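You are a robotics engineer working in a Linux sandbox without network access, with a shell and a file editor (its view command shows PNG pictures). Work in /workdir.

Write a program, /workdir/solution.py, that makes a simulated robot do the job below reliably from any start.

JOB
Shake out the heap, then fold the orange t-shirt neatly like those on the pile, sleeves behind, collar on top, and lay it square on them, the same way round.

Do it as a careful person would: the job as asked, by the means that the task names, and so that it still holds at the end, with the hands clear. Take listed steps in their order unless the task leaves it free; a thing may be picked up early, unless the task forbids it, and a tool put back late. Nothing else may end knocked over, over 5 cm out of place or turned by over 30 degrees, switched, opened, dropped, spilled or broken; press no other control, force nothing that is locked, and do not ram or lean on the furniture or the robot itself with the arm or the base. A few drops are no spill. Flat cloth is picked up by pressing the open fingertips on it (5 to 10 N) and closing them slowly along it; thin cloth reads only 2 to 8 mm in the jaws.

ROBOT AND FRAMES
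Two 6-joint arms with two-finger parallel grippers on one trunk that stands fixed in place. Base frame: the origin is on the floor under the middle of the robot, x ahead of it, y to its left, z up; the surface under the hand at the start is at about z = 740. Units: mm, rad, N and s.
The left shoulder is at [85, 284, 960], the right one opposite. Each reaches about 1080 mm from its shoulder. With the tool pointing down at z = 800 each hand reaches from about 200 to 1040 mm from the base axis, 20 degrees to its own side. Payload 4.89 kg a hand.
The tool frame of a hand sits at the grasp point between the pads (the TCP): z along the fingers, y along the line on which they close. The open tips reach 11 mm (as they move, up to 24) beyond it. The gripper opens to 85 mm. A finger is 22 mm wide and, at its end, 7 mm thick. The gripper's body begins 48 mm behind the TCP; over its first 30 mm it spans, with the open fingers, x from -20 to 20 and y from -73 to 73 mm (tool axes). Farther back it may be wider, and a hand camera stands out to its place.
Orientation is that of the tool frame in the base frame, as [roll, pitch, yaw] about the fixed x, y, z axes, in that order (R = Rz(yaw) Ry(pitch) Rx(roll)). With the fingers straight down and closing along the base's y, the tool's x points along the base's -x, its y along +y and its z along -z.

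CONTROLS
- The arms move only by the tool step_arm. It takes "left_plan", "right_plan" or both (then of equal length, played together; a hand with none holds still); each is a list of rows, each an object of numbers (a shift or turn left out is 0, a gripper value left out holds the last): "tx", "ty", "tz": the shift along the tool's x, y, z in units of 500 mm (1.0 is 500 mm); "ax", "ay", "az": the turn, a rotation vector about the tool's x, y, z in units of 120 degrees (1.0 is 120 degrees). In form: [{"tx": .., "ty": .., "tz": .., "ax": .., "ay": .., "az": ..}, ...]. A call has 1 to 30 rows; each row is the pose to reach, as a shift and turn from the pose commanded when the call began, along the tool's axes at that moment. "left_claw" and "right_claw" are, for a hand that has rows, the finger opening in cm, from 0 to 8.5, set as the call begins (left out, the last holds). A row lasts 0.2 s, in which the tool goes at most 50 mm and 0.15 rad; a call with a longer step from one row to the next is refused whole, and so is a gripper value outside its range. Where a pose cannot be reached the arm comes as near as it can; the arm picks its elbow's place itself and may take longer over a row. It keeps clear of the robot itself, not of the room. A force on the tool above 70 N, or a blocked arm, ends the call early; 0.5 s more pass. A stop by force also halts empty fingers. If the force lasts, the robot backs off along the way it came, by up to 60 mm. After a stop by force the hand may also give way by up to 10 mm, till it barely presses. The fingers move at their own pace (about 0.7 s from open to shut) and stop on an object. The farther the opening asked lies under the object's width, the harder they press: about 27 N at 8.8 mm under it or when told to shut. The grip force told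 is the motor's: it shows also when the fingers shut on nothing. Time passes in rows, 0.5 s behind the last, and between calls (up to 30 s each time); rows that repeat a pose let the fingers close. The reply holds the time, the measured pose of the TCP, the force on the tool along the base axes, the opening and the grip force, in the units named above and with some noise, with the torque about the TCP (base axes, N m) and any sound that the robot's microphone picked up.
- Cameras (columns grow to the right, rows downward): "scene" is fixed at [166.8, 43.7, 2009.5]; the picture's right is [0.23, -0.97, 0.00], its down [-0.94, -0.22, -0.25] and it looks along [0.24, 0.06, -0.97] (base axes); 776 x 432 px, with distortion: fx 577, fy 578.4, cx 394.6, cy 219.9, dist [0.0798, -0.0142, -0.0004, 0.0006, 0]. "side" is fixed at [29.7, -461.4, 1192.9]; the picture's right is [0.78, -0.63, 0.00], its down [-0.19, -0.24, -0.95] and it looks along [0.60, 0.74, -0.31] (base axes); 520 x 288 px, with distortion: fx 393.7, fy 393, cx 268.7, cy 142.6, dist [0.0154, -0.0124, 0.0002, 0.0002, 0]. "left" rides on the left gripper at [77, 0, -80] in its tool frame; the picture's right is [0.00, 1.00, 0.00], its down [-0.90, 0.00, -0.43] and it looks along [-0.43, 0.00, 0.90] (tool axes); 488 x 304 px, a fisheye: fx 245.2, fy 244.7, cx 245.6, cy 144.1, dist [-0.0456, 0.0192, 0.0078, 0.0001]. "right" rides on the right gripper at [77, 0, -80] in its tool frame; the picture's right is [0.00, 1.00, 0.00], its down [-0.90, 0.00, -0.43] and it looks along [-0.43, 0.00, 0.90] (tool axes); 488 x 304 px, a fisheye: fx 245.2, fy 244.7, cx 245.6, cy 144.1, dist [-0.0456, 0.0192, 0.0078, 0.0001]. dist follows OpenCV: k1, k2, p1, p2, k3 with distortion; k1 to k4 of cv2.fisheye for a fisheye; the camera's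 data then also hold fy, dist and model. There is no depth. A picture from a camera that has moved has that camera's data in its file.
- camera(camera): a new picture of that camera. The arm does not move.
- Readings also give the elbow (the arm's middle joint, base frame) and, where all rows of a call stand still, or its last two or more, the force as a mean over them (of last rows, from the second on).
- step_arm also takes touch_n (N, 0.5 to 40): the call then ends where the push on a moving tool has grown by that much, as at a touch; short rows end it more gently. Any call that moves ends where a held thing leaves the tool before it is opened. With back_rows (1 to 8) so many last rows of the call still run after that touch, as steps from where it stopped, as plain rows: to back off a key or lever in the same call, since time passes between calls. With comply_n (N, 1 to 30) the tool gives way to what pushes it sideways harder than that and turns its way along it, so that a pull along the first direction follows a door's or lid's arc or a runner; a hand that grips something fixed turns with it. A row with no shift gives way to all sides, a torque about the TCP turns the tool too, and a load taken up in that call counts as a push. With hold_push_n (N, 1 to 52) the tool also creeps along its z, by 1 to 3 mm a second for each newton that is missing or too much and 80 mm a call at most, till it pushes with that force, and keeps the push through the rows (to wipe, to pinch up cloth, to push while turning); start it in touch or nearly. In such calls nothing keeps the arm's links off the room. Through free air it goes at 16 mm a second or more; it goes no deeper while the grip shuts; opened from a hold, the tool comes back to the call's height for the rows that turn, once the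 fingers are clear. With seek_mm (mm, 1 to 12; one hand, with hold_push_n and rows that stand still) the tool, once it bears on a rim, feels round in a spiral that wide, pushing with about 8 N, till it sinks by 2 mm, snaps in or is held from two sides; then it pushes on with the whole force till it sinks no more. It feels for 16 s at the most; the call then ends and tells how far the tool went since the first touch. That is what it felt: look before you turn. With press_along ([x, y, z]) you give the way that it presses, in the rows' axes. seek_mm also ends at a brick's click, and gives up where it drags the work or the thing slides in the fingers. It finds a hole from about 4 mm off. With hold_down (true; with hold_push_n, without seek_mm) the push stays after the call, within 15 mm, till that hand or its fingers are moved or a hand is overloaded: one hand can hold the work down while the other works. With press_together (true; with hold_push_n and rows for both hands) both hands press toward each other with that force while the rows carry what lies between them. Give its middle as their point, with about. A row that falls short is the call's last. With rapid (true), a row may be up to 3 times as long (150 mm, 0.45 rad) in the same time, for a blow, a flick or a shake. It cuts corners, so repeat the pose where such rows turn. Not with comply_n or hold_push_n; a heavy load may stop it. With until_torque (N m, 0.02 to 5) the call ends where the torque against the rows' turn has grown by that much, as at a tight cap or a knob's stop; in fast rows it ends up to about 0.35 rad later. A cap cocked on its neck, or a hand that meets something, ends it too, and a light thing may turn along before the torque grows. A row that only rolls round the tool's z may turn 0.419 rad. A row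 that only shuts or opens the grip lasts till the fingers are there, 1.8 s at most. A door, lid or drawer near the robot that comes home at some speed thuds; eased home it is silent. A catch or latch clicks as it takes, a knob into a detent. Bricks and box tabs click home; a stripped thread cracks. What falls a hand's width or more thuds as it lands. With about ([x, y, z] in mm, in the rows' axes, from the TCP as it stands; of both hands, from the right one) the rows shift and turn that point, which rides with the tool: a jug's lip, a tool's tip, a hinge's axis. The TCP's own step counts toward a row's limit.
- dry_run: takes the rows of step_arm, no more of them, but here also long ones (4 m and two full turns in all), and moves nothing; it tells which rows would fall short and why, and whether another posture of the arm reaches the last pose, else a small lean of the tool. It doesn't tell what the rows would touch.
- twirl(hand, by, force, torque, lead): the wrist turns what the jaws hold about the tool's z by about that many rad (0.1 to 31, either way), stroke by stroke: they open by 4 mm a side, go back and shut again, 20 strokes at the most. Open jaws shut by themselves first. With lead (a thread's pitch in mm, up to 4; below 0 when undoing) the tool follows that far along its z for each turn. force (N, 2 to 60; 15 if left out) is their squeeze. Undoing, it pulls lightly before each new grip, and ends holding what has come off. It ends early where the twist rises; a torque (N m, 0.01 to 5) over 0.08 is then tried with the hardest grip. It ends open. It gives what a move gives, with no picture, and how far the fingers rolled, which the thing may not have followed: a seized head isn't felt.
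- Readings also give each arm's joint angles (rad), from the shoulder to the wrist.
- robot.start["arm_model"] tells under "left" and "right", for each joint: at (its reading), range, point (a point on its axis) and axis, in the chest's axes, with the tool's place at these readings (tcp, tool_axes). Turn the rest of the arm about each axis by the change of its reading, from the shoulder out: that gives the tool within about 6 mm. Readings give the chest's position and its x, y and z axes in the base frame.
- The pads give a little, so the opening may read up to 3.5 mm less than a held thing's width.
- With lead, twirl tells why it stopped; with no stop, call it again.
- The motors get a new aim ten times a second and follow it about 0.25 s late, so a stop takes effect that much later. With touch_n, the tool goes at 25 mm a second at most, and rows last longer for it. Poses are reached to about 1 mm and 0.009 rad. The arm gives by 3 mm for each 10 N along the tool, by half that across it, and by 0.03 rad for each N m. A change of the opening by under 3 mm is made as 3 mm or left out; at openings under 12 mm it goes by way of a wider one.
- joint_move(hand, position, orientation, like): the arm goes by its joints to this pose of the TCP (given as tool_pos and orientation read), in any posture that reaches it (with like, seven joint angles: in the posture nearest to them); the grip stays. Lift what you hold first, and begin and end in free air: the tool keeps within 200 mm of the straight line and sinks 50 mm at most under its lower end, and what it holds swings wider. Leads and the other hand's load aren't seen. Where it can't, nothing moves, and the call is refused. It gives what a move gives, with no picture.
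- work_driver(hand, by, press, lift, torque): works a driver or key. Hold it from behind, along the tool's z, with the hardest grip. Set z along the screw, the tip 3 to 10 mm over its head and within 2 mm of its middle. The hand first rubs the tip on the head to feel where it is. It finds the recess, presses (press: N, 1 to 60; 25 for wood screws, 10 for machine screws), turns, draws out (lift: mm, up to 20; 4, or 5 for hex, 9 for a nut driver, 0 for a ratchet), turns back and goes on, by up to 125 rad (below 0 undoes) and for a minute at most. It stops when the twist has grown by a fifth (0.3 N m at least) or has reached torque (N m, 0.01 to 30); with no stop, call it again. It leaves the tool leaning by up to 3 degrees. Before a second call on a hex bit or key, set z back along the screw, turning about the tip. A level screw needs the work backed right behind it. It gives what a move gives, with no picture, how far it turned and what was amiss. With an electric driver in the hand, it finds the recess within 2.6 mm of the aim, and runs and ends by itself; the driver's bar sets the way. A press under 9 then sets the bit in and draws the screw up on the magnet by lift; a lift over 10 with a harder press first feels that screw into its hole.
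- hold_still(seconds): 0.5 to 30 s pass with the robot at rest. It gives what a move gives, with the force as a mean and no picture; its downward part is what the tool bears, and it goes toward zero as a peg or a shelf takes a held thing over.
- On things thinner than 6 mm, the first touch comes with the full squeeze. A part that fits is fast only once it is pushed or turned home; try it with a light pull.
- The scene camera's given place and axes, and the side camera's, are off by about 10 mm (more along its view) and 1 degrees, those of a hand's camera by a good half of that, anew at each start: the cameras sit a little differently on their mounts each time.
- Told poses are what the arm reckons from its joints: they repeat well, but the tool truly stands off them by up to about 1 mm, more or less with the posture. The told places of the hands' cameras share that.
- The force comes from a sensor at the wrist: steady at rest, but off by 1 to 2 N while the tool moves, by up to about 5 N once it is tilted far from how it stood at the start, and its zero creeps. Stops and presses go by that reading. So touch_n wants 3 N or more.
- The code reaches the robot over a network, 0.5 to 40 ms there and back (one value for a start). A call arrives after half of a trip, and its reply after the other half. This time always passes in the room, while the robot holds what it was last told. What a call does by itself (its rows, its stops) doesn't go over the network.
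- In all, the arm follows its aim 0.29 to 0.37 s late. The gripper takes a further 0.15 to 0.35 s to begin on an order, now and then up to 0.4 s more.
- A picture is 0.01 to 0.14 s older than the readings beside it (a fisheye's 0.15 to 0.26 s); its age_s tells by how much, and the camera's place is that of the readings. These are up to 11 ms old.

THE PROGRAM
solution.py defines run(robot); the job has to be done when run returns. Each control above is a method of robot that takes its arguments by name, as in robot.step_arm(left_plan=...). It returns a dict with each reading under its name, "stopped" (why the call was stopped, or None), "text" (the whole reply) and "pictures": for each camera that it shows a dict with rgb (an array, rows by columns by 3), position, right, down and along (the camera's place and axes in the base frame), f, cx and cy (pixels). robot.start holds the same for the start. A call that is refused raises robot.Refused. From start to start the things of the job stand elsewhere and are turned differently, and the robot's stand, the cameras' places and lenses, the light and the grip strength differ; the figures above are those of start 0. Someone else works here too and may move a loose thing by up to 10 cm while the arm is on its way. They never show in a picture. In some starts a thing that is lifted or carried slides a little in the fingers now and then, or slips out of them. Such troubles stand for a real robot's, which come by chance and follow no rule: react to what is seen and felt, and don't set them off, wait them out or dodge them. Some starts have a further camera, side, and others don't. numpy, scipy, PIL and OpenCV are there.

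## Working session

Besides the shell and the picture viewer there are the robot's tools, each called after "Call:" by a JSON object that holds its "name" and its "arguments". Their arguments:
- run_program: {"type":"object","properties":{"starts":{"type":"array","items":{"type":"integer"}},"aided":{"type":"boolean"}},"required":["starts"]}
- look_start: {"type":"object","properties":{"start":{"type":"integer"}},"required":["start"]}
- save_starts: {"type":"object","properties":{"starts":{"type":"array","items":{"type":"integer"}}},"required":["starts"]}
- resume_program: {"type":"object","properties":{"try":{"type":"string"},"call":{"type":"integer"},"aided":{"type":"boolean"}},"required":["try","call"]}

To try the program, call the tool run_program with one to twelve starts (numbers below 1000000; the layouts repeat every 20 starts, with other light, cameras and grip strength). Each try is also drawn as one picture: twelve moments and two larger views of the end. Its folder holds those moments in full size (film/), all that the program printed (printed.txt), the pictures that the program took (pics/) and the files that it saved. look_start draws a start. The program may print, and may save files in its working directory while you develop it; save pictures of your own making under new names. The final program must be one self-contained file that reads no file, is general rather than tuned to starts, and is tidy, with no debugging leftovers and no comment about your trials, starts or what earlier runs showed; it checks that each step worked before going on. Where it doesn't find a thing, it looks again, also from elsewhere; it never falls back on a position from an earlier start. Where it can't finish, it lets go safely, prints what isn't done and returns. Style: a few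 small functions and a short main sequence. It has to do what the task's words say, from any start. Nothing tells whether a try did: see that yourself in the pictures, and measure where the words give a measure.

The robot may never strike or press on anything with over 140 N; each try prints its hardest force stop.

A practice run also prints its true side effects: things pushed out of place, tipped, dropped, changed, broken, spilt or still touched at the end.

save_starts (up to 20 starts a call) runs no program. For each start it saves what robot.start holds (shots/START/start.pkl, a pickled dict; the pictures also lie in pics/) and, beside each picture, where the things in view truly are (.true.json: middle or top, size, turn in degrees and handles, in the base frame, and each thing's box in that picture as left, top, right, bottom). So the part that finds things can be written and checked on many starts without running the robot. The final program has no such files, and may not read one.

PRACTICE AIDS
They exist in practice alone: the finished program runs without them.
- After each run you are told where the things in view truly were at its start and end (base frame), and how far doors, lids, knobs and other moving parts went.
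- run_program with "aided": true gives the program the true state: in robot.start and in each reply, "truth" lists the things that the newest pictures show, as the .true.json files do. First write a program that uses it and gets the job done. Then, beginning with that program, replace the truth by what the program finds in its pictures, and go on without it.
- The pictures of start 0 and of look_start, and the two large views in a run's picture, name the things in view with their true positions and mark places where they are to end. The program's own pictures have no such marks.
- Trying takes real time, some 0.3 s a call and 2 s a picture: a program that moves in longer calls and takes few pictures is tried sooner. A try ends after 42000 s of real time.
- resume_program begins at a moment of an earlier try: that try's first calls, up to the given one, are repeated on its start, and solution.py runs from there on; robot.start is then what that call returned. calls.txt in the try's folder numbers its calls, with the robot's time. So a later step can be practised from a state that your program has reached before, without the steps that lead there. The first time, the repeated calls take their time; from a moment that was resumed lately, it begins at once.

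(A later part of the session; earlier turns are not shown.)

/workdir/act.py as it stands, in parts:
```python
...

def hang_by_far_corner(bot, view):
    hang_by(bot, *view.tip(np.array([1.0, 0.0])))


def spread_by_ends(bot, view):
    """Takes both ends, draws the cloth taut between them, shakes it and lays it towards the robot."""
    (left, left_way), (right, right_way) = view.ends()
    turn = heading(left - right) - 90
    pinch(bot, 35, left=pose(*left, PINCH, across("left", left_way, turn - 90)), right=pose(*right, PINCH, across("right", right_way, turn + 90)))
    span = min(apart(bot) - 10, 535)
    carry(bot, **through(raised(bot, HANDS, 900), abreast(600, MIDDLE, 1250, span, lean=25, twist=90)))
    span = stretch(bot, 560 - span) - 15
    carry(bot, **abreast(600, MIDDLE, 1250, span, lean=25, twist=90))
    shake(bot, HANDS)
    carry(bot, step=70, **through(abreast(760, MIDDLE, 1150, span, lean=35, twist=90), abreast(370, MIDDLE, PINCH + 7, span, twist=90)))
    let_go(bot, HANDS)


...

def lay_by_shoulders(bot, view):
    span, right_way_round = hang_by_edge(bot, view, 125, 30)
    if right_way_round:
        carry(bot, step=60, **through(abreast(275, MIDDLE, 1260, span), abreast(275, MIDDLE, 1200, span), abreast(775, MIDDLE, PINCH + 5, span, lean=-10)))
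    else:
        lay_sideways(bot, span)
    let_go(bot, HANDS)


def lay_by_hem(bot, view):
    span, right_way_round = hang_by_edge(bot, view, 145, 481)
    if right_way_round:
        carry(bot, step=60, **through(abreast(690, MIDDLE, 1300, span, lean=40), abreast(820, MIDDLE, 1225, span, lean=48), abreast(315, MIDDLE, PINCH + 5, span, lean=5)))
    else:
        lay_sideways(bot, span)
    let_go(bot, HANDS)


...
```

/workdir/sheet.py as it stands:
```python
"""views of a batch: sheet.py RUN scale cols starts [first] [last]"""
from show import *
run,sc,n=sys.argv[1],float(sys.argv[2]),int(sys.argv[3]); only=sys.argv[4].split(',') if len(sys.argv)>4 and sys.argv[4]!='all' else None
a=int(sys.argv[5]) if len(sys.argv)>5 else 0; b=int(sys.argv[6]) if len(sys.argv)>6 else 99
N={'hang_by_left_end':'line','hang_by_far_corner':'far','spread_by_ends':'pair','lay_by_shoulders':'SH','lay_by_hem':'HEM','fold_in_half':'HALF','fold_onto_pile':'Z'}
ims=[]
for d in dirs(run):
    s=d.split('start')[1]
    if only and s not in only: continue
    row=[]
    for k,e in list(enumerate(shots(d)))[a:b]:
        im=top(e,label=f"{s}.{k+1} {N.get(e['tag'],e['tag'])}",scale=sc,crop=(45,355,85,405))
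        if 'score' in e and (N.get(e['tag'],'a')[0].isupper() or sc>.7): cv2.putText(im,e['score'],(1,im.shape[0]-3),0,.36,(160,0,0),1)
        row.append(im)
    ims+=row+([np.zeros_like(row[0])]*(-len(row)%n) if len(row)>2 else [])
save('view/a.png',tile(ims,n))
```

Call:
{"name": "run_program", "arguments": {"starts": [12,13,14,15,16,17,18,19,0,1,5,6], "aided": true}}

```text
start 12: the program ran to its end; ended at 326 s after 205 calls; force stops 0; side effects: none; picture: runs/026_start12/film.png
truly, at the start (base frame, mm): orange t-shirt middle [500.0, 57.0, 772.0], its own corners (two of the hem, then the upper outer ends) [[512.0, -6.0, 741.0], [499.0, 68.0, 741.0], [555.0, 164.0, 741.0], [580.0, 32.0, 741.0]], the middle of its top edge [587.0, 138.0, 743.0], 18% lying open; folded orange t-shirt middle [451.0, -332.0, 800.0], turned -90.0 degrees; folded orange t-shirt middle [456.0, -337.0, 779.0], turned -89.0 degrees; folded orange t-shirt middle [459.0, -333.0, 758.0], turned -91.0 degrees; shirt board middle [456.0, -335.0, 744.0], turned -90.0 degrees
truly, at the end (base frame, mm): orange t-shirt middle [440.0, -338.0, 822.0], its own corners (two of the hem, then the upper outer ends) [[565.0, -250.0, 814.0], [543.0, -355.0, 812.0], [467.0, -324.0, 811.0], [447.0, -365.0, 822.0]], the middle of its top edge [561.0, -326.0, 815.0], 30% lying open; folded orange t-shirt middle [452.0, -332.0, 800.0], turned -90.0 degrees; folded orange t-shirt middle [456.0, -337.0, 779.0], turned -89.0 degrees; folded orange t-shirt middle [459.0, -333.0, 758.0], turned -91.0 degrees; shirt board middle [456.0, -335.0, 744.0], turned -90.0 degrees
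Done: the shirt lies folded on the pile.

start 13: the program ran to its end; ended at 664 s after 363 calls; force stops 0; side effects: none; picture: runs/026_start13/film.png
truly, at the start (base frame, mm): orange t-shirt middle [508.0, 82.0, 770.0], its own corners (two of the hem, then the upper outer ends) [[553.0, 148.0, 742.0], [485.0, 101.0, 744.0], [431.0, 121.0, 741.0], [610.0, 104.0, 741.0]], the middle of its top edge [452.0, -3.0, 749.0], 17% lying open; folded orange t-shirt middle [452.0, -332.0, 800.0], turned -90.0 degrees; folded orange t-shirt middle [457.0, -337.0, 779.0], turned -89.0 degrees; folded orange t-shirt middle [459.0, -333.0, 758.0], turned -91.0 degrees; shirt board middle [456.0, -335.0, 744.0], turned -90.0 degrees
truly, at the end (base frame, mm): orange t-shirt middle [475.0, 101.0, 749.0], its own corners (two of the hem, then the upper outer ends) [[524.0, 25.0, 760.0], [391.0, -151.0, 750.0], [685.0, -23.0, 744.0], [356.0, 371.0, 750.0]], the middle of its top edge [577.0, 238.0, 742.0], 61% lying open; folded orange t-shirt middle [452.0, -332.0, 800.0], turned -90.0 degrees; folded orange t-shirt middle [457.0, -337.0, 779.0], turned -89.0 degrees; folded orange t-shirt middle [459.0, -333.0, 758.0], turned -91.0 degrees; shirt board middle [456.0, -335.0, 744.0], turned -90.0 degrees
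Not done: the shirt does not lie folded on the pile.

start 14: the program ran to its end; ended at 689 s after 378 calls; force stops 0; side effects: none; picture: runs/026_start14/film.png
truly, at the start (base frame, mm): orange t-shirt middle [515.0, 92.0, 772.0], its own corners (two of the hem, then the upper outer ends) [[514.0, 156.0, 741.0], [515.0, 81.0, 741.0], [443.0, -4.0, 741.0], [440.0, 130.0, 741.0]], the middle of its top edge [416.0, 26.0, 743.0], 18% lying open; folded orange t-shirt middle [448.0, -333.0, 800.0], turned -89.0 degrees; folded orange t-shirt middle [454.0, -338.0, 779.0], turned -88.0 degrees; folded orange t-shirt middle [456.0, -334.0, 758.0], turned -91.0 degrees; shirt board middle [453.0, -336.0, 744.0], turned -90.0 degrees
truly, at the end (base frame, mm): orange t-shirt middle [476.0, 78.0, 757.0], its own corners (two of the hem, then the upper outer ends) [[526.0, 12.0, 745.0], [402.0, -118.0, 742.0], [455.0, 42.0, 741.0], [646.0, 238.0, 748.0]], the middle of its top edge [494.0, 103.0, 742.0], 38% lying open; folded orange t-shirt middle [448.0, -333.0, 800.0], turned -89.0 degrees; folded orange t-shirt middle [454.0, -338.0, 779.0], turned -88.0 degrees; folded orange t-shirt middle [456.0, -334.0, 758.0], turned -91.0 degrees; shirt board middle [453.0, -336.0, 744.0], turned -90.0 degrees
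Not done: the shirt does not lie folded on the pile.

start 15: the program ran to its end; ended at 338 s after 207 calls; force stops 0; side effects: none; picture: runs/026_start15/film.png
truly, at the start (base frame, mm): orange t-shirt middle [490.0, 64.0, 772.0], its own corners (two of the hem, then the upper outer ends) [[460.0, 8.0, 741.0], [496.0, 74.0, 741.0], [600.0, 114.0, 741.0], [537.0, -5.0, 741.0]], the middle of its top edge [608.0, 74.0, 743.0], 18% lying open; folded orange t-shirt middle [466.0, -333.0, 800.0], turned -91.0 degrees; folded orange t-shirt middle [469.0, -339.0, 779.0], turned -90.0 degrees; folded orange t-shirt middle [473.0, -335.0, 758.0], turned -92.0 degrees; shirt board middle [470.0, -336.0, 744.0], turned -91.0 degrees
truly, at the end (base frame, mm): orange t-shirt middle [460.0, -340.0, 820.0], its own corners (two of the hem, then the upper outer ends) [[583.0, -296.0, 811.0], [576.0, -384.0, 813.0], [476.0, -328.0, 811.0], [479.0, -376.0, 820.0]], the middle of its top edge [576.0, -331.0, 817.0], 31% lying open; folded orange t-shirt middle [466.0, -333.0, 800.0], turned -91.0 degrees; folded orange t-shirt middle [469.0, -339.0, 779.0], turned -90.0 degrees; folded orange t-shirt middle [474.0, -335.0, 758.0], turned -92.0 degrees; shirt board middle [470.0, -336.0, 744.0], turned -91.0 degrees
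Not done: the shirt is folded and on the pile, but does not lie neatly.

start 16: the program ran to its end; ended at 667 s after 370 calls; force stops 0; side effects: none; picture: runs/026_start16/film.png
truly, at the start (base frame, mm): orange t-shirt middle [512.0, 78.0, 770.0], its own corners (two of the hem, then the upper outer ends) [[591.0, 91.0, 742.0], [510.0, 108.0, 744.0], [487.0, 161.0, 741.0], [599.0, 20.0, 741.0]], the middle of its top edge [412.0, 60.0, 749.0], 18% lying open; folded orange t-shirt middle [451.0, -332.0, 800.0], turned -90.0 degrees; folded orange t-shirt middle [456.0, -337.0, 779.0], turned -89.0 degrees; folded orange t-shirt middle [459.0, -333.0, 758.0], turned -91.0 degrees; shirt board middle [456.0, -335.0, 744.0], turned -90.0 degrees
truly, at the end (base frame, mm): orange t-shirt middle [507.0, 87.0, 748.0], its own corners (two of the hem, then the upper outer ends) [[618.0, 249.0, 747.0], [635.0, -69.0, 752.0], [501.0, -122.0, 741.0], [539.0, 273.0, 741.0]], the middle of its top edge [622.0, 97.0, 747.0], 49% lying open; folded orange t-shirt middle [451.0, -332.0, 800.0], turned -90.0 degrees; folded orange t-shirt middle [456.0, -337.0, 779.0], turned -89.0 degrees; folded orange t-shirt middle [459.0, -333.0, 758.0], turned -91.0 degrees; shirt board middle [456.0, -335.0, 744.0], turned -90.0 degrees
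Not done: the shirt does not lie folded on the pile.

start 17: the program ran to its end; ended at 303 s after 196 calls; force stops 0; side effects: none; picture: runs/026_start17/film.png
truly, at the start (base frame, mm): orange t-shirt middle [509.0, 69.0, 770.0], its own corners (two of the hem, then the upper outer ends) [[520.0, -11.0, 742.0], [539.0, 70.0, 744.0], [593.0, 92.0, 741.0], [449.0, -17.0, 741.0]], the middle of its top edge [493.0, 169.0, 749.0], 18% lying open; folded orange t-shirt middle [478.0, -333.0, 800.0], turned -85.0 degrees; folded orange t-shirt middle [485.0, -334.0, 779.0], turned -84.0 degrees; folded orange t-shirt middle [490.0, -330.0, 758.0], turned -87.0 degrees; shirt board middle [483.0, -335.0, 744.0], turned -86.0 degrees
truly, at the end (base frame, mm): orange t-shirt middle [473.0, -336.0, 821.0], its own corners (two of the hem, then the upper outer ends) [[598.0, -267.0, 812.0], [579.0, -375.0, 812.0], [513.0, -340.0, 811.0], [481.0, -366.0, 829.0]], the middle of its top edge [591.0, -316.0, 818.0], 29% lying open; folded orange t-shirt middle [479.0, -332.0, 800.0], turned -85.0 degrees; folded orange t-shirt middle [485.0, -334.0, 779.0], turned -84.0 degrees; folded orange t-shirt middle [490.0, -330.0, 758.0], turned -87.0 degrees; shirt board middle [483.0, -335.0, 744.0], turned -86.0 degrees
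Done: the shirt lies folded on the pile.

start 18: the program ran to its end; ended at 355 s after 226 calls; force stops 0; side effects: none; picture: runs/026_start18/film.png
truly, at the start (base frame, mm): orange t-shirt middle [490.0, 86.0, 772.0], its own corners (two of the hem, then the upper outer ends) [[426.0, 92.0, 741.0], [501.0, 84.0, 741.0], [577.0, 3.0, 741.0], [443.0, 16.0, 741.0]], the middle of its top edge [544.0, -20.0, 743.0], 18% lying open; folded orange t-shirt middle [490.0, -333.0, 800.0], turned -82.0 degrees; folded orange t-shirt middle [497.0, -333.0, 779.0], turned -81.0 degrees; folded orange t-shirt middle [502.0, -327.0, 758.0], turned -84.0 degrees; shirt board middle [495.0, -335.0, 744.0], turned -82.0 degrees
truly, at the end (base frame, mm): orange t-shirt middle [481.0, -337.0, 821.0], its own corners (two of the hem, then the upper outer ends) [[582.0, -259.0, 812.0], [604.0, -363.0, 812.0], [478.0, -336.0, 811.0], [511.0, -359.0, 827.0]], the middle of its top edge [588.0, -327.0, 821.0], 30% lying open; folded orange t-shirt middle [491.0, -332.0, 800.0], turned -82.0 degrees; folded orange t-shirt middle [497.0, -333.0, 779.0], turned -81.0 degrees; folded orange t-shirt middle [502.0, -327.0, 758.0], turned -84.0 degrees; shirt board middle [495.0, -335.0, 744.0], turned -82.0 degrees
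Done: the shirt lies folded on the pile.

start 19: the program ran to its end; ended at 351 s after 221 calls; force stops 0; side effects: none; picture: runs/026_start19/film.png
truly, at the start (base frame, mm): orange t-shirt middle [488.0, 82.0, 772.0], its own corners (two of the hem, then the upper outer ends) [[424.0, 73.0, 741.0], [499.0, 83.0, 741.0], [592.0, 22.0, 741.0], [459.0, 3.0, 741.0]], the middle of its top edge [566.0, -8.0, 743.0], 18% lying open; folded orange t-shirt middle [483.0, -334.0, 800.0], turned -83.0 degrees; folded orange t-shirt middle [489.0, -335.0, 779.0], turned -81.0 degrees; folded orange t-shirt middle [494.0, -329.0, 758.0], turned -84.0 degrees; shirt board middle [488.0, -336.0, 744.0], turned -83.0 degrees
truly, at the end (base frame, mm): orange t-shirt middle [473.0, -334.0, 822.0], its own corners (two of the hem, then the upper outer ends) [[590.0, -287.0, 812.0], [584.0, -362.0, 811.0], [491.0, -329.0, 811.0], [466.0, -356.0, 823.0]], the middle of its top edge [586.0, -315.0, 817.0], 29% lying open; folded orange t-shirt middle [483.0, -334.0, 800.0], turned -83.0 degrees; folded orange t-shirt middle [489.0, -334.0, 779.0], turned -81.0 degrees; folded orange t-shirt middle [494.0, -329.0, 758.0], turned -84.0 degrees; shirt board middle [488.0, -336.0, 744.0], turned -83.0 degrees
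Done: the shirt lies folded on the pile.

start 0: the program ran to its end; ended at 550 s after 326 calls; force stops 0; side effects: none; picture: runs/026_start0/film.png
truly, at the start (base frame, mm): orange t-shirt middle [488.0, 82.0, 772.0], its own corners (two of the hem, then the upper outer ends) [[424.0, 73.0, 741.0], [499.0, 83.0, 741.0], [592.0, 22.0, 741.0], [459.0, 3.0, 741.0]], the middle of its top edge [565.0, -9.0, 743.0], 18% lying open; folded orange t-shirt middle [469.0, -333.0, 800.0], turned -92.0 degrees; folded orange t-shirt middle [471.0, -340.0, 779.0], turned -90.0 degrees; folded orange t-shirt middle [476.0, -336.0, 758.0], turned -93.0 degrees; shirt board middle [473.0, -337.0, 744.0], turned -92.0 degrees
truly, at the end (base frame, mm): orange t-shirt middle [452.0, -346.0, 821.0], its own corners (two of the hem, then the upper outer ends) [[573.0, -263.0, 812.0], [559.0, -365.0, 820.0], [425.0, -364.0, 811.0], [475.0, -350.0, 818.0]], the middle of its top edge [578.0, -358.0, 823.0], 30% lying open; folded orange t-shirt middle [469.0, -333.0, 800.0], turned -92.0 degrees; folded orange t-shirt middle [471.0, -340.0, 779.0], turned -90.0 degrees; folded orange t-shirt middle [476.0, -336.0, 758.0], turned -93.0 degrees; shirt board middle [473.0, -337.0, 744.0], turned -92.0 degrees
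Not done: the shirt is folded and on the pile, but does not lie neatly.

start 1: the program ran to its end; ended at 641 s after 368 calls; force stops 0; side effects: none; picture: runs/026_start1/film.png
truly, at the start (base frame, mm): orange t-shirt middle [506.0, 56.0, 772.0], its own corners (two of the hem, then the upper outer ends) [[538.0, 0.0, 741.0], [501.0, 66.0, 741.0], [524.0, 175.0, 741.0], [590.0, 57.0, 741.0]], the middle of its top edge [562.0, 161.0, 743.0], 18% lying open; folded orange t-shirt middle [439.0, -333.0, 800.0], turned -93.0 degrees; folded orange t-shirt middle [441.0, -341.0, 779.0], turned -91.0 degrees; folded orange t-shirt middle [447.0, -337.0, 758.0], turned -94.0 degrees; shirt board middle [444.0, -337.0, 744.0], turned -93.0 degrees
truly, at the end (base frame, mm): orange t-shirt middle [561.0, 81.0, 745.0], its own corners (two of the hem, then the upper outer ends) [[314.0, 230.0, 742.0], [308.0, -82.0, 748.0], [676.0, -68.0, 741.0], [681.0, 224.0, 742.0]], the middle of its top edge [774.0, 72.0, 742.0], 89% lying open; folded orange t-shirt middle [439.0, -333.0, 800.0], turned -93.0 degrees; folded orange t-shirt middle [441.0, -341.0, 779.0], turned -91.0 degrees; folded orange t-shirt middle [447.0, -337.0, 758.0], turned -94.0 degrees; shirt board middle [444.0, -337.0, 744.0], turned -93.0 degrees
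Not done: the shirt does not lie folded on the pile.

start 5: the program ran to its end; ended at 679 s after 376 calls; force stops 0; side effects: none; picture: runs/026_start5/film.png
truly, at the start (base frame, mm): orange t-shirt middle [507.0, 68.0, 770.0], its own corners (two of the hem, then the upper outer ends) [[492.0, -11.0, 742.0], [536.0, 60.0, 744.0], [593.0, 63.0, 741.0], [422.0, 7.0, 741.0]], the middle of its top edge [524.0, 168.0, 749.0], 18% lying open; folded orange t-shirt middle [438.0, -334.0, 800.0], turned -89.0 degrees; folded orange t-shirt middle [444.0, -339.0, 779.0], turned -88.0 degrees; folded orange t-shirt middle [446.0, -335.0, 758.0], turned -90.0 degrees; shirt board middle [443.0, -337.0, 744.0], turned -89.0 degrees
truly, at the end (base frame, mm): orange t-shirt middle [559.0, 91.0, 745.0], its own corners (two of the hem, then the upper outer ends) [[318.0, 244.0, 742.0], [311.0, -51.0, 742.0], [651.0, -49.0, 741.0], [670.0, 215.0, 741.0]], the middle of its top edge [774.0, 85.0, 746.0], 87% lying open; folded orange t-shirt middle [438.0, -334.0, 800.0], turned -89.0 degrees; folded orange t-shirt middle [444.0, -339.0, 779.0], turned -88.0 degrees; folded orange t-shirt middle [446.0, -335.0, 758.0], turned -90.0 degrees; shirt board middle [443.0, -337.0, 744.0], turned -89.0 degrees
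Not done: the shirt does not lie folded on the pile.

start 6: the program ran to its end; ended at 399 s after 247 calls; force stops 0; side effects: none; picture: runs/026_start6/film.png
truly, at the start (base frame, mm): orange t-shirt middle [500.0, 77.0, 770.0], its own corners (two of the hem, then the upper outer ends) [[438.0, 128.0, 742.0], [478.0, 56.0, 744.0], [454.0, 4.0, 741.0], [486.0, 181.0, 741.0]], the middle of its top edge [579.0, 15.0, 749.0], 18% lying open; folded orange t-shirt middle [440.0, -334.0, 800.0], turned -87.0 degrees; folded orange t-shirt middle [447.0, -337.0, 779.0], turned -86.0 degrees; folded orange t-shirt middle [451.0, -333.0, 758.0], turned -89.0 degrees; shirt board middle [445.0, -336.0, 744.0], turned -87.0 degrees
truly, at the end (base frame, mm): orange t-shirt middle [431.0, -340.0, 821.0], its own corners (two of the hem, then the upper outer ends) [[548.0, -292.0, 812.0], [533.0, -347.0, 812.0], [454.0, -336.0, 811.0], [461.0, -370.0, 822.0]], the middle of its top edge [557.0, -333.0, 823.0], 30% lying open; folded orange t-shirt middle [440.0, -331.0, 800.0], turned -88.0 degrees; folded orange t-shirt middle [446.0, -335.0, 779.0], turned -87.0 degrees; folded orange t-shirt middle [450.0, -331.0, 758.0], turned -89.0 degrees; shirt board middle [445.0, -336.0, 744.0], turned -87.0 degrees
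Not done: the shirt is folded and on the pile, but does not lie neatly.
```

```bash
cd /workdir
for s in 12 13 14 15 16 17 18 19 0 1 5 6; do echo "== $s"; grep -E "^(VIEW|SETBACK|NEAT|CLEAR)" runs/026_start$s/log.txt | sed 's/hang_by_left_end/line/; s/hang_by_far_corner/far/; s/spread_by_ends/pair/; s/lay_by_shoulders/SH/; s/lay_by_hem/HEM/; s/^VIEW //; s/ t[0-9]* / /' | awk '{ if ($2=="line"||$2=="far"||$2=="pair"||$2=="lift_heap") {printf "%s %s(%s %s) ", $1,$2,$8,$10; n=1} else { if(n) print ""; n=0; if ($2=="SH"||$2=="HEM"||$2=="fold_in_half") print $1,$2,$3,$4,$6,$7,$8,$11; else print substr($0,1,150)} } END{if(n)print ""}'; done
```

```text
== 12
1 lift_heap(A32 L207) 2 line(A33 L238) 3 line(A55 L369) 4 line(A61 L378) 
SETBACK the fingers caught too little cloth
5 line(A62 L380) 6 pair(A81 L500) 
7 SH c73 s86 d0 h0 A119 turn38
8 fold_in_half c93 s73 d92 h93 A148 turn-0
9 fold_onto_pile c40 s23 l14 d0 h0 A90 P7.6 L387 turn9 (-1, [99, 105, 103], [148, 148, 144], [167, 168], [207, 224])
NEAT [19.0, -22.0, 1.0, -0.0, 4092.0, 2688.0] [[4.0, 5.0], [13.0, 19.0]]
== 13
1 lift_heap(A29 L207) 2 line(A45 L320) 3 pair(A68 L469) 
4 HEM c0 s0 d93 h95 A132 turn-1
5 HEM c33 s62 d90 h87 A151 turn-179
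6 SH c72 s83 d64 h55 A135 turn92
7 far(A125 L439) 8 line(A52 L443) 9 pair(A70 L474) 10 far(A77 L505) 11 line(A65 L442) 12 pair(A52 L447) 13 far(A86 L469) 14 line(A65 L449) 15 line(A70 L411) 16 pair(A74 L469) 
SETBACK stopped in row 4 (left hand): the held thing left the tool; the commanded pose is now the measured one
17 lift_heap(A34 L204) 18 line(A50 L319) 19 line(A66 L399) 20 line(A62 L420) 21 line(A61 L399) 22 pair(A55 L438) 
== 14
1 lift_heap(A31 L203) 2 line(A46 L314) 3 pair(A62 L495) 
4 SH c94 s95 d0 h0 A116 turn-144
5 SH c50 s30 d11 h0 A128 turn160
6 far(A108 L412) 7 pair(A65 L473) 
8 SH c90 s94 d0 h0 A104 turn-41
9 fold_in_half c85 s62 d80 h95 A146 turn1
10 far(A85 L374) 11 lift_heap(A42 L271) 12 line(A45 L346) 13 pair(A62 L475) 
14 SH c87 s83 d0 h0 A99 turn-46
15 HEM c51 s63 d75 h49 A136 turn4
16 HEM c29 s71 d69 h74 A141 turn-2
17 far(A145 L486) 18 pair(A58 L472) 
19 HEM c0 s0 d1 h74 A93 turn59
20 far(A133 L470) 21 pair(A54 L481) 22 far(A85 L521) 
== 15
1 lift_heap(A31 L197) 2 line(A42 L269) 3 line(A52 L397) 4 line(A60 L403) 5 pair(A69 L449) 
6 SH c89 s93 d0 h0 A114 turn39
7 HEM c61 s58 d74 h94 A148 turn-0
8 fold_in_half c92 s93 d87 h83 A165 turn-0
9 fold_onto_pile c40 s10 l11 d0 h0 A91 P8.1 L398 turn-8 (1, [105, 104, 104], [132, 137, 141], [174, 179], [217, 222])
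NEAT [22.0, -12.0, 5.0, 4.0, 4296.0, 3100.0] [[11.0, 8.0], [6.0, 22.0]]
== 16
1 lift_heap(A29 L205) 2 line(A47 L303) 3 pair(A73 L464) 4 far(A77 L483) 5 line(A61 L426) 6 pair(A54 L455) 
7 SH c89 s49 d0 h0 A76 turn-49
8 HEM c47 s50 d59 h45 A137 turn7
9 SH c93 s91 d60 h67 A161 turn0
10 fold_in_half c75 s50 d87 h94 A145 turn-0
11 SH c67 s28 d0 h0 A87 turn-2
12 far(A91 L364) 13 pair(A77 L463) 14 far(A75 L489) 15 pair(A66 L476) 16 far(A80 L510) 17 line(A67 L449) 18 pair(A73 L452) 19 far(A74 L519) 20 pair(A83 L483) 
21 SH c86 s90 d0 h0 A119 turn41
22 fold_in_half c86 s69 d87 h91 A147 turn1
== 17
1 lift_heap(A30 L213) 2 line(A40 L356) 3 line(A47 L402) 4 pair(A66 L487) 
5 SH c78 s80 d0 h0 A115 turn-142
6 HEM c21 s43 d70 h79 A137 turn90
7 fold_in_half c75 s93 d69 h74 A161 turn0
8 fold_onto_pile c75 s12 l15 d0 h0 A90 P8.9 L393 turn3 (2, [105, 108, 108], [134, 131, 129], [183, 175], [222, 214])
NEAT [14.0, -12.0, 1.0, -1.0, 4392.0, 3472.0] [[13.0, 6.0], [6.0, 14.0]]
== 18
1 lift_heap(A31 L201) 2 line(A45 L306) 3 line(A54 L351) 4 pair(A58 L511) 
5 SH c54 s69 d0 h0 A104 turn-48
6 HEM c87 s45 d53 h85 A134 turn-4
SETBACK the fingers caught too little cloth
7 SH c88 s45 d48 h83 A135 turn-4
8 HEM c66 s43 d6 h79 A130 turn-2
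9 fold_in_half c92 s81 d95 h91 A159 turn-0
10 fold_onto_pile c62 s20 l12 d0 h0 A93 P8.4 L400 turn-0 (0, [100, 98, 98], [139, 149, 149], [174, 183], [214, 229])
NEAT [12.0, -24.0, -1.0, -1.0, 4164.0, 1428.0] [[10.0, 8.0], [9.0, 12.0]]
== 19
1 lift_heap(A30 L200) 2 line(A46 L321) 3 line(A47 L370) 4 pair(A60 L492) 5 far(A70 L551) 6 line(A50 L337) 7 pair(A55 L503) 
8 SH c86 s92 d0 h0 A112 turn-47
9 fold_in_half c79 s65 d92 h95 A148 turn-1
10 fold_onto_pile c72 s32 l51 d0 h0 A93 P8.9 L428 turn-3 (-1, [106, 106, 106], [135, 133, 129], [178, 175], [230, 241])
NEAT [14.0, -12.0, 7.0, -2.0, 4388.0, 3340.0] [[9.0, 14.0], [9.0, 6.0]]
== 0
1 lift_heap(A31 L201) 2 line(A46 L309) 3 line(A54 L333) 4 line(A57 L355) 5 pair(A66 L493) 
6 SH c66 s90 d0 h0 A117 turn-142
7 far(A125 L449) 8 line(A50 L365) 9 pair(A55 L469) 
10 SH c86 s88 d0 h0 A120 turn138
11 HEM c0 s0 d71 h57 A134 turn85
12 SH c46 s62 d54 h75 A139 turn-0
13 HEM c86 s81 d45 h77 A148 turn-1
14 SH c62 s60 d55 h74 A142 turn-1
15 fold_in_half c56 s30 d54 h85 A138 turn-2
16 fold_onto_pile c58 s38 l0 d0 h0 A80 P7.9 L362 turn0 (-1, [113, 108, 107], [116, 123, 118], [158, 165], [201, 192])
NEAT [23.0, -20.0, -5.0, 2.0, 3812.0, 3128.0] [[4.0, 8.0], [11.0, 23.0]]
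== 1
1 lift_heap(A32 L209) 2 line(A35 L233) 3 line(A56 L351) 4 line(A65 L406) 
SETBACK the cloth slipped from the fingers
5 lift_heap(A46 L204) 6 line(A47 L316) 7 line(A59 L443) 8 pair(A72 L460) 9 far(A84 L492) 10 pair(A63 L494) 11 far(A76 L536) 12 pair(A67 L485) 13 far(A64 L506) 14 line(A62 L437) 15 pair(A62 L479) 16 far(A79 L506) 17 pair(A74 L463) 
18 SH c76 s74 d0 h0 A118 turn138
19 HEM c6 s28 d53 h70 A126 turn93
20 SH c50 s61 d0 h36 A130 turn-2
SETBACK the fingers caught too little cloth
21 SH c61 s44 d0 h37 A129 turn0
22 HEM c5 s30 d91 h96 A150 turn-3
== 5
1 lift_heap(A29 L207) 2 line(A44 L344) 3 line(A50 L391) 4 pair(A57 L488) 
5 SH c79 s89 d0 h0 A118 turn-137
6 HEM c0 s0 d66 h61 A131 turn85
7 SH c68 s44 d60 h63 A153 turn4
8 fold_in_half c93 s28 d92 h90 A139 turn3
9 far(A87 L373) 10 pair(A57 L466) 11 far(A97 L504) 12 pair(A58 L496) 13 far(A74 L534) 14 pair(A63 L476) 15 far(A98 L502) 16 pair(A73 L471) 17 far(A96 L487) 18 pair(A62 L499) 19 far(A66 L522) 20 pair(A82 L483) 
21 SH c64 s64 d0 h0 A99 turn43
22 HEM c54 s68 d71 h63 A142 turn-4
== 6
1 lift_heap(A31 L211) 2 line(A48 L364) 3 line(A52 L340) 4 pair(A67 L486) 
5 SH c90 s94 d0 h0 A128 turn-134
6 HEM c38 s36 d74 h75 A133 turn86
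7 HEM c29 s51 d57 h71 A136 turn1
8 SH c50 s87 d17 h51 A145 turn-5
9 HEM c45 s36 d96 h94 A147 turn-0
10 fold_in_half c87 s85 d96 h95 A168 turn-1
11 fold_onto_pile c53 s32 l17 d0 h0 A92 P7.5 L404 turn-1 (0, [102, 104, 102], [133, 137, 135], [170, 179], [226, 223])
NEAT [23.0, -20.0, 1.0, -3.0, 4132.0, 3024.0] [[8.0, 6.0], [15.0, 23.0]]
```

```bash
cd /workdir && python ends.py 026 | cut -c1-220
```

```text
   0 seen far/near/left/right -7 5 -1 19 h50/95 [22. 30.] top 36 corners [[-116 -117] [103 -112] [101 102] [-127 99]] neck [110. -21.] own [[101 74] [91 -29] [-43 -33] [7 -17]]
   6 seen far/near/left/right -1 7 -3 19 h50/95 [18. 26.] top 34 corners [[-123 91] [-125 -90] [91 -127] [112 89]] neck [117.  -6.] own [[109 35] [92 -19] [14 -5] [20 -40]]
  12 seen far/near/left/right -6 4 1 9 h50/95 [20. 29.] top 35 corners [[-122 102] [-124 -90] [104 -106] [118 99]] neck [109.   6.] own [[113 82] [91 -23] [15 8] [-5 -33]]
  15 seen far/near/left/right -1 -1 -1 16 h50/95 [18. 28.] top 30 corners [[-123 97] [-99 -124] [123 -109] [117 102]] neck [110.   4.] own [[116 39] [111 -49] [10 5] [14 -43]]
  17 seen far/near/left/right 6 -2 3 7 h50/95 [23. 30.] top 31 corners [[-111 105] [-113 -102] [108 -108] [121 106]] neck [113.   6.] own [[124 54] [96 -52] [33 -11] [-1 -34]]
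  18 seen far/near/left/right -3 4 1 6 h50/95 [20. 29.] top 30 corners [[-119 102] [-123 -89] [107 -111] [121 101]] neck [97. -9.] own [[100 60] [108 -46] [-13 -2] [16 -30]]
  19 seen far/near/left/right -1 2 4 4 h50/95 [20. 30.] top 35 corners [[-114 102] [-115 -90] [108 -103] [123 97]] neck [105.   6.] own [[112 34] [97 -40] [9 4] [-20 -20]]
```

View /workdir/view/e.png

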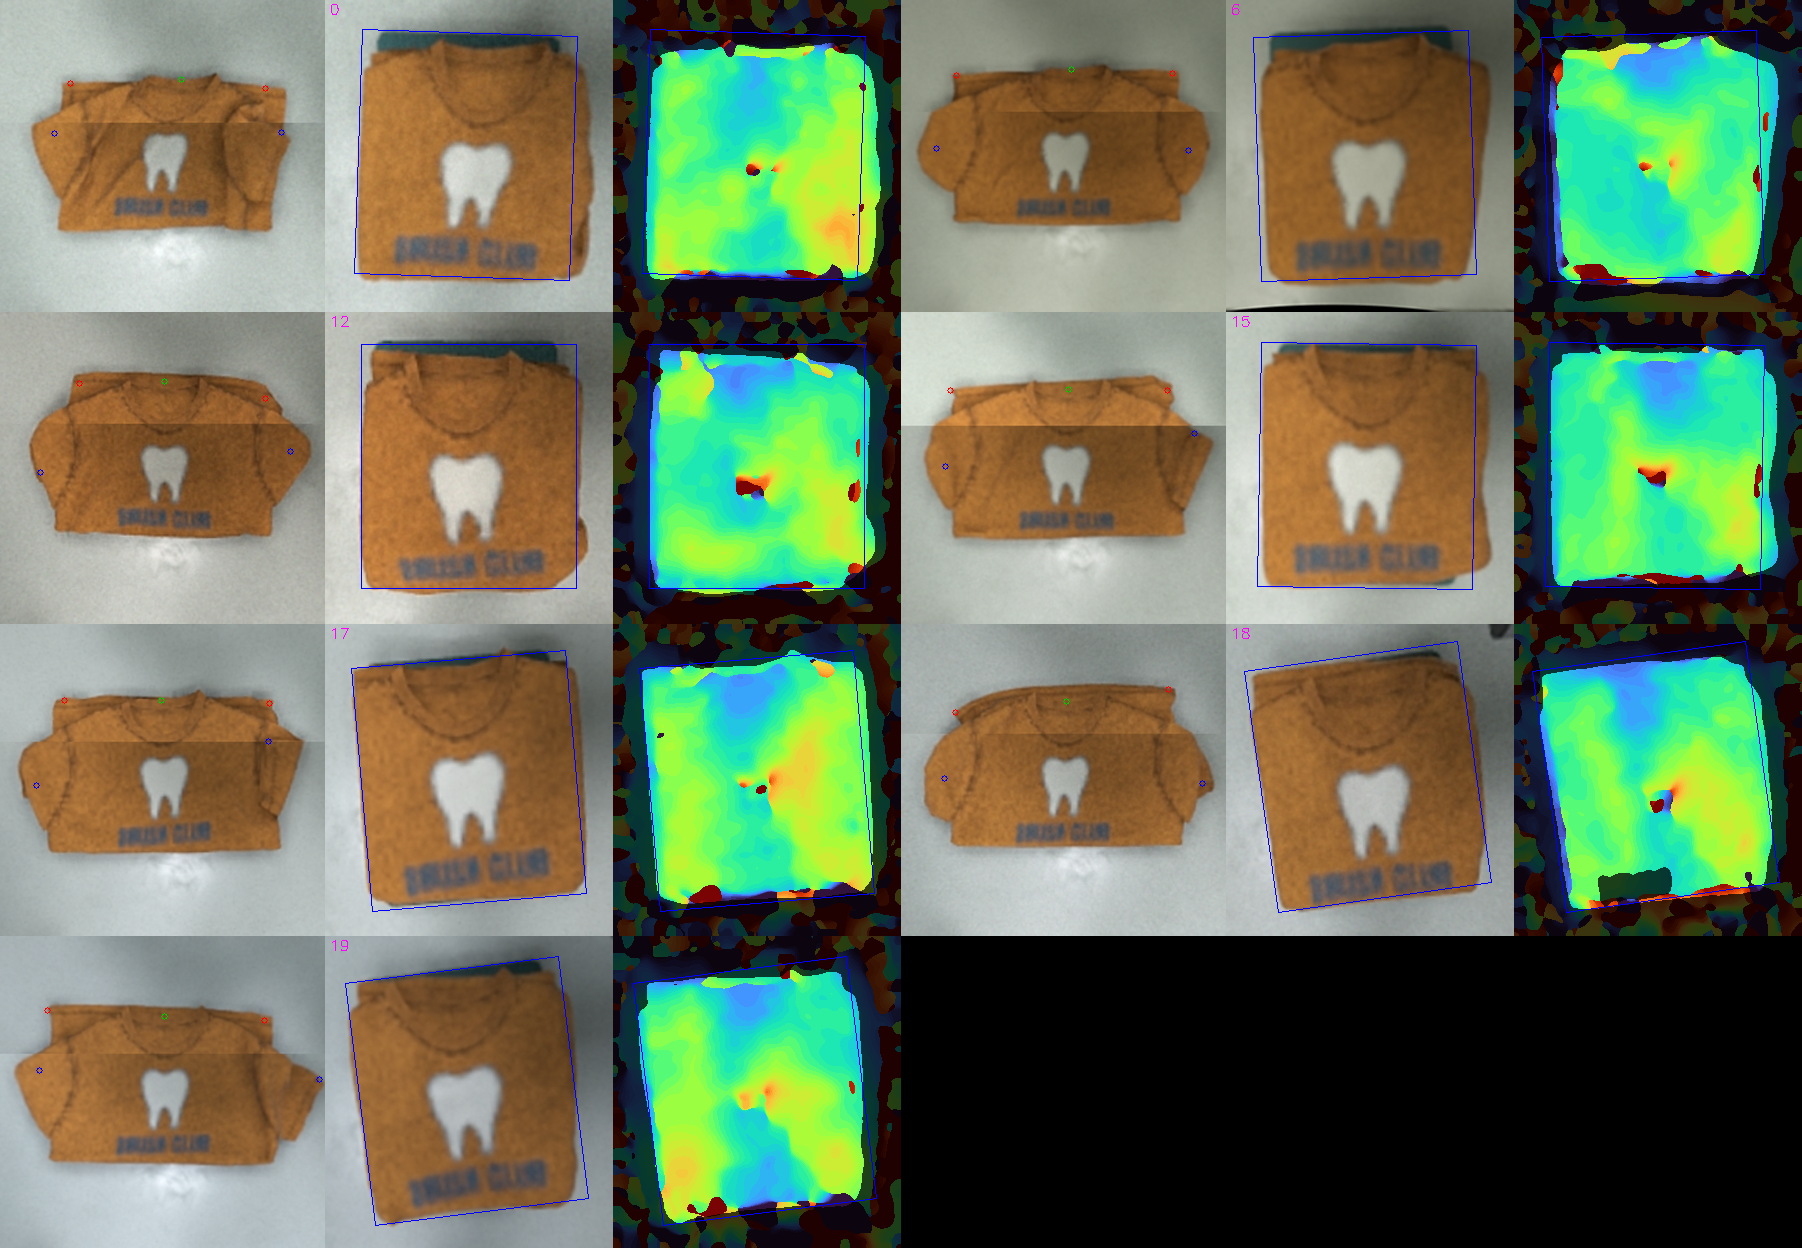

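```bash
cd /workdir && sed -i "s/N={'hang_by_left_end'/N={'lift_heap':'heap','hang_by_left_end'/" sheet.py && python sheet.py 026 0.6 8 5,16,1 5 22; grep -E "^VIEW (9|10|11) " runs/026_start{5,14,16}/log.txt | grep -E "\(" | cut -c1-200
```

```text
runs/026_start5/log.txt:VIEW 9 t264 hang_by_far_corner c58 s19 l7 d0 h0 A87 P8.3 L373 turn-8 (-1, [106, 106, 105], [139, 141, 134], [171, 176], [172, 222])
runs/026_start5/log.txt:VIEW 10 t294 spread_by_ends c0 s0 l0 d0 h0 A57 P4.8 L466 turn-36 (-9, [23, 52, 0], [146, 107, 0], [0, 0], [252, 116])
runs/026_start14/log.txt:VIEW 9 t281 fold_in_half c85 s62 l0 d80 h95 A146 P7.6 L500 turn1 (-2, [357, 349, 341], [99, 112, 117], [157, 166], [157, 190])
runs/026_start14/log.txt:VIEW 10 t309 hang_by_far_corner c54 s27 l0 d0 h0 A85 P7.9 L374 turn-6 (-1, [107, 104, 102], [136, 137, 133], [163, 174], [178, 210])
runs/026_start16/log.txt:VIEW 9 t242 lay_by_shoulders c93 s91 l11 d60 h67 A161 P7.8 L512 turn0 (-1, [349, 350, 341], [118, 125, 114], [183, 168], [246, 186])
runs/026_start16/log.txt:VIEW 10 t279 fold_in_half c75 s50 l0 d87 h94 A145 P8.0 L501 turn-0 (-2, [356, 353, 350], [110, 116, 116], [158, 171], [158, 171])
runs/026_start16/log.txt:VIEW 11 t301 lay_by_shoulders c67 s28 l0 d0 h0 A87 P8.0 L376 turn-2 (-1, [109, 112, 108], [134, 131, 127], [164, 181], [174, 222])
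```

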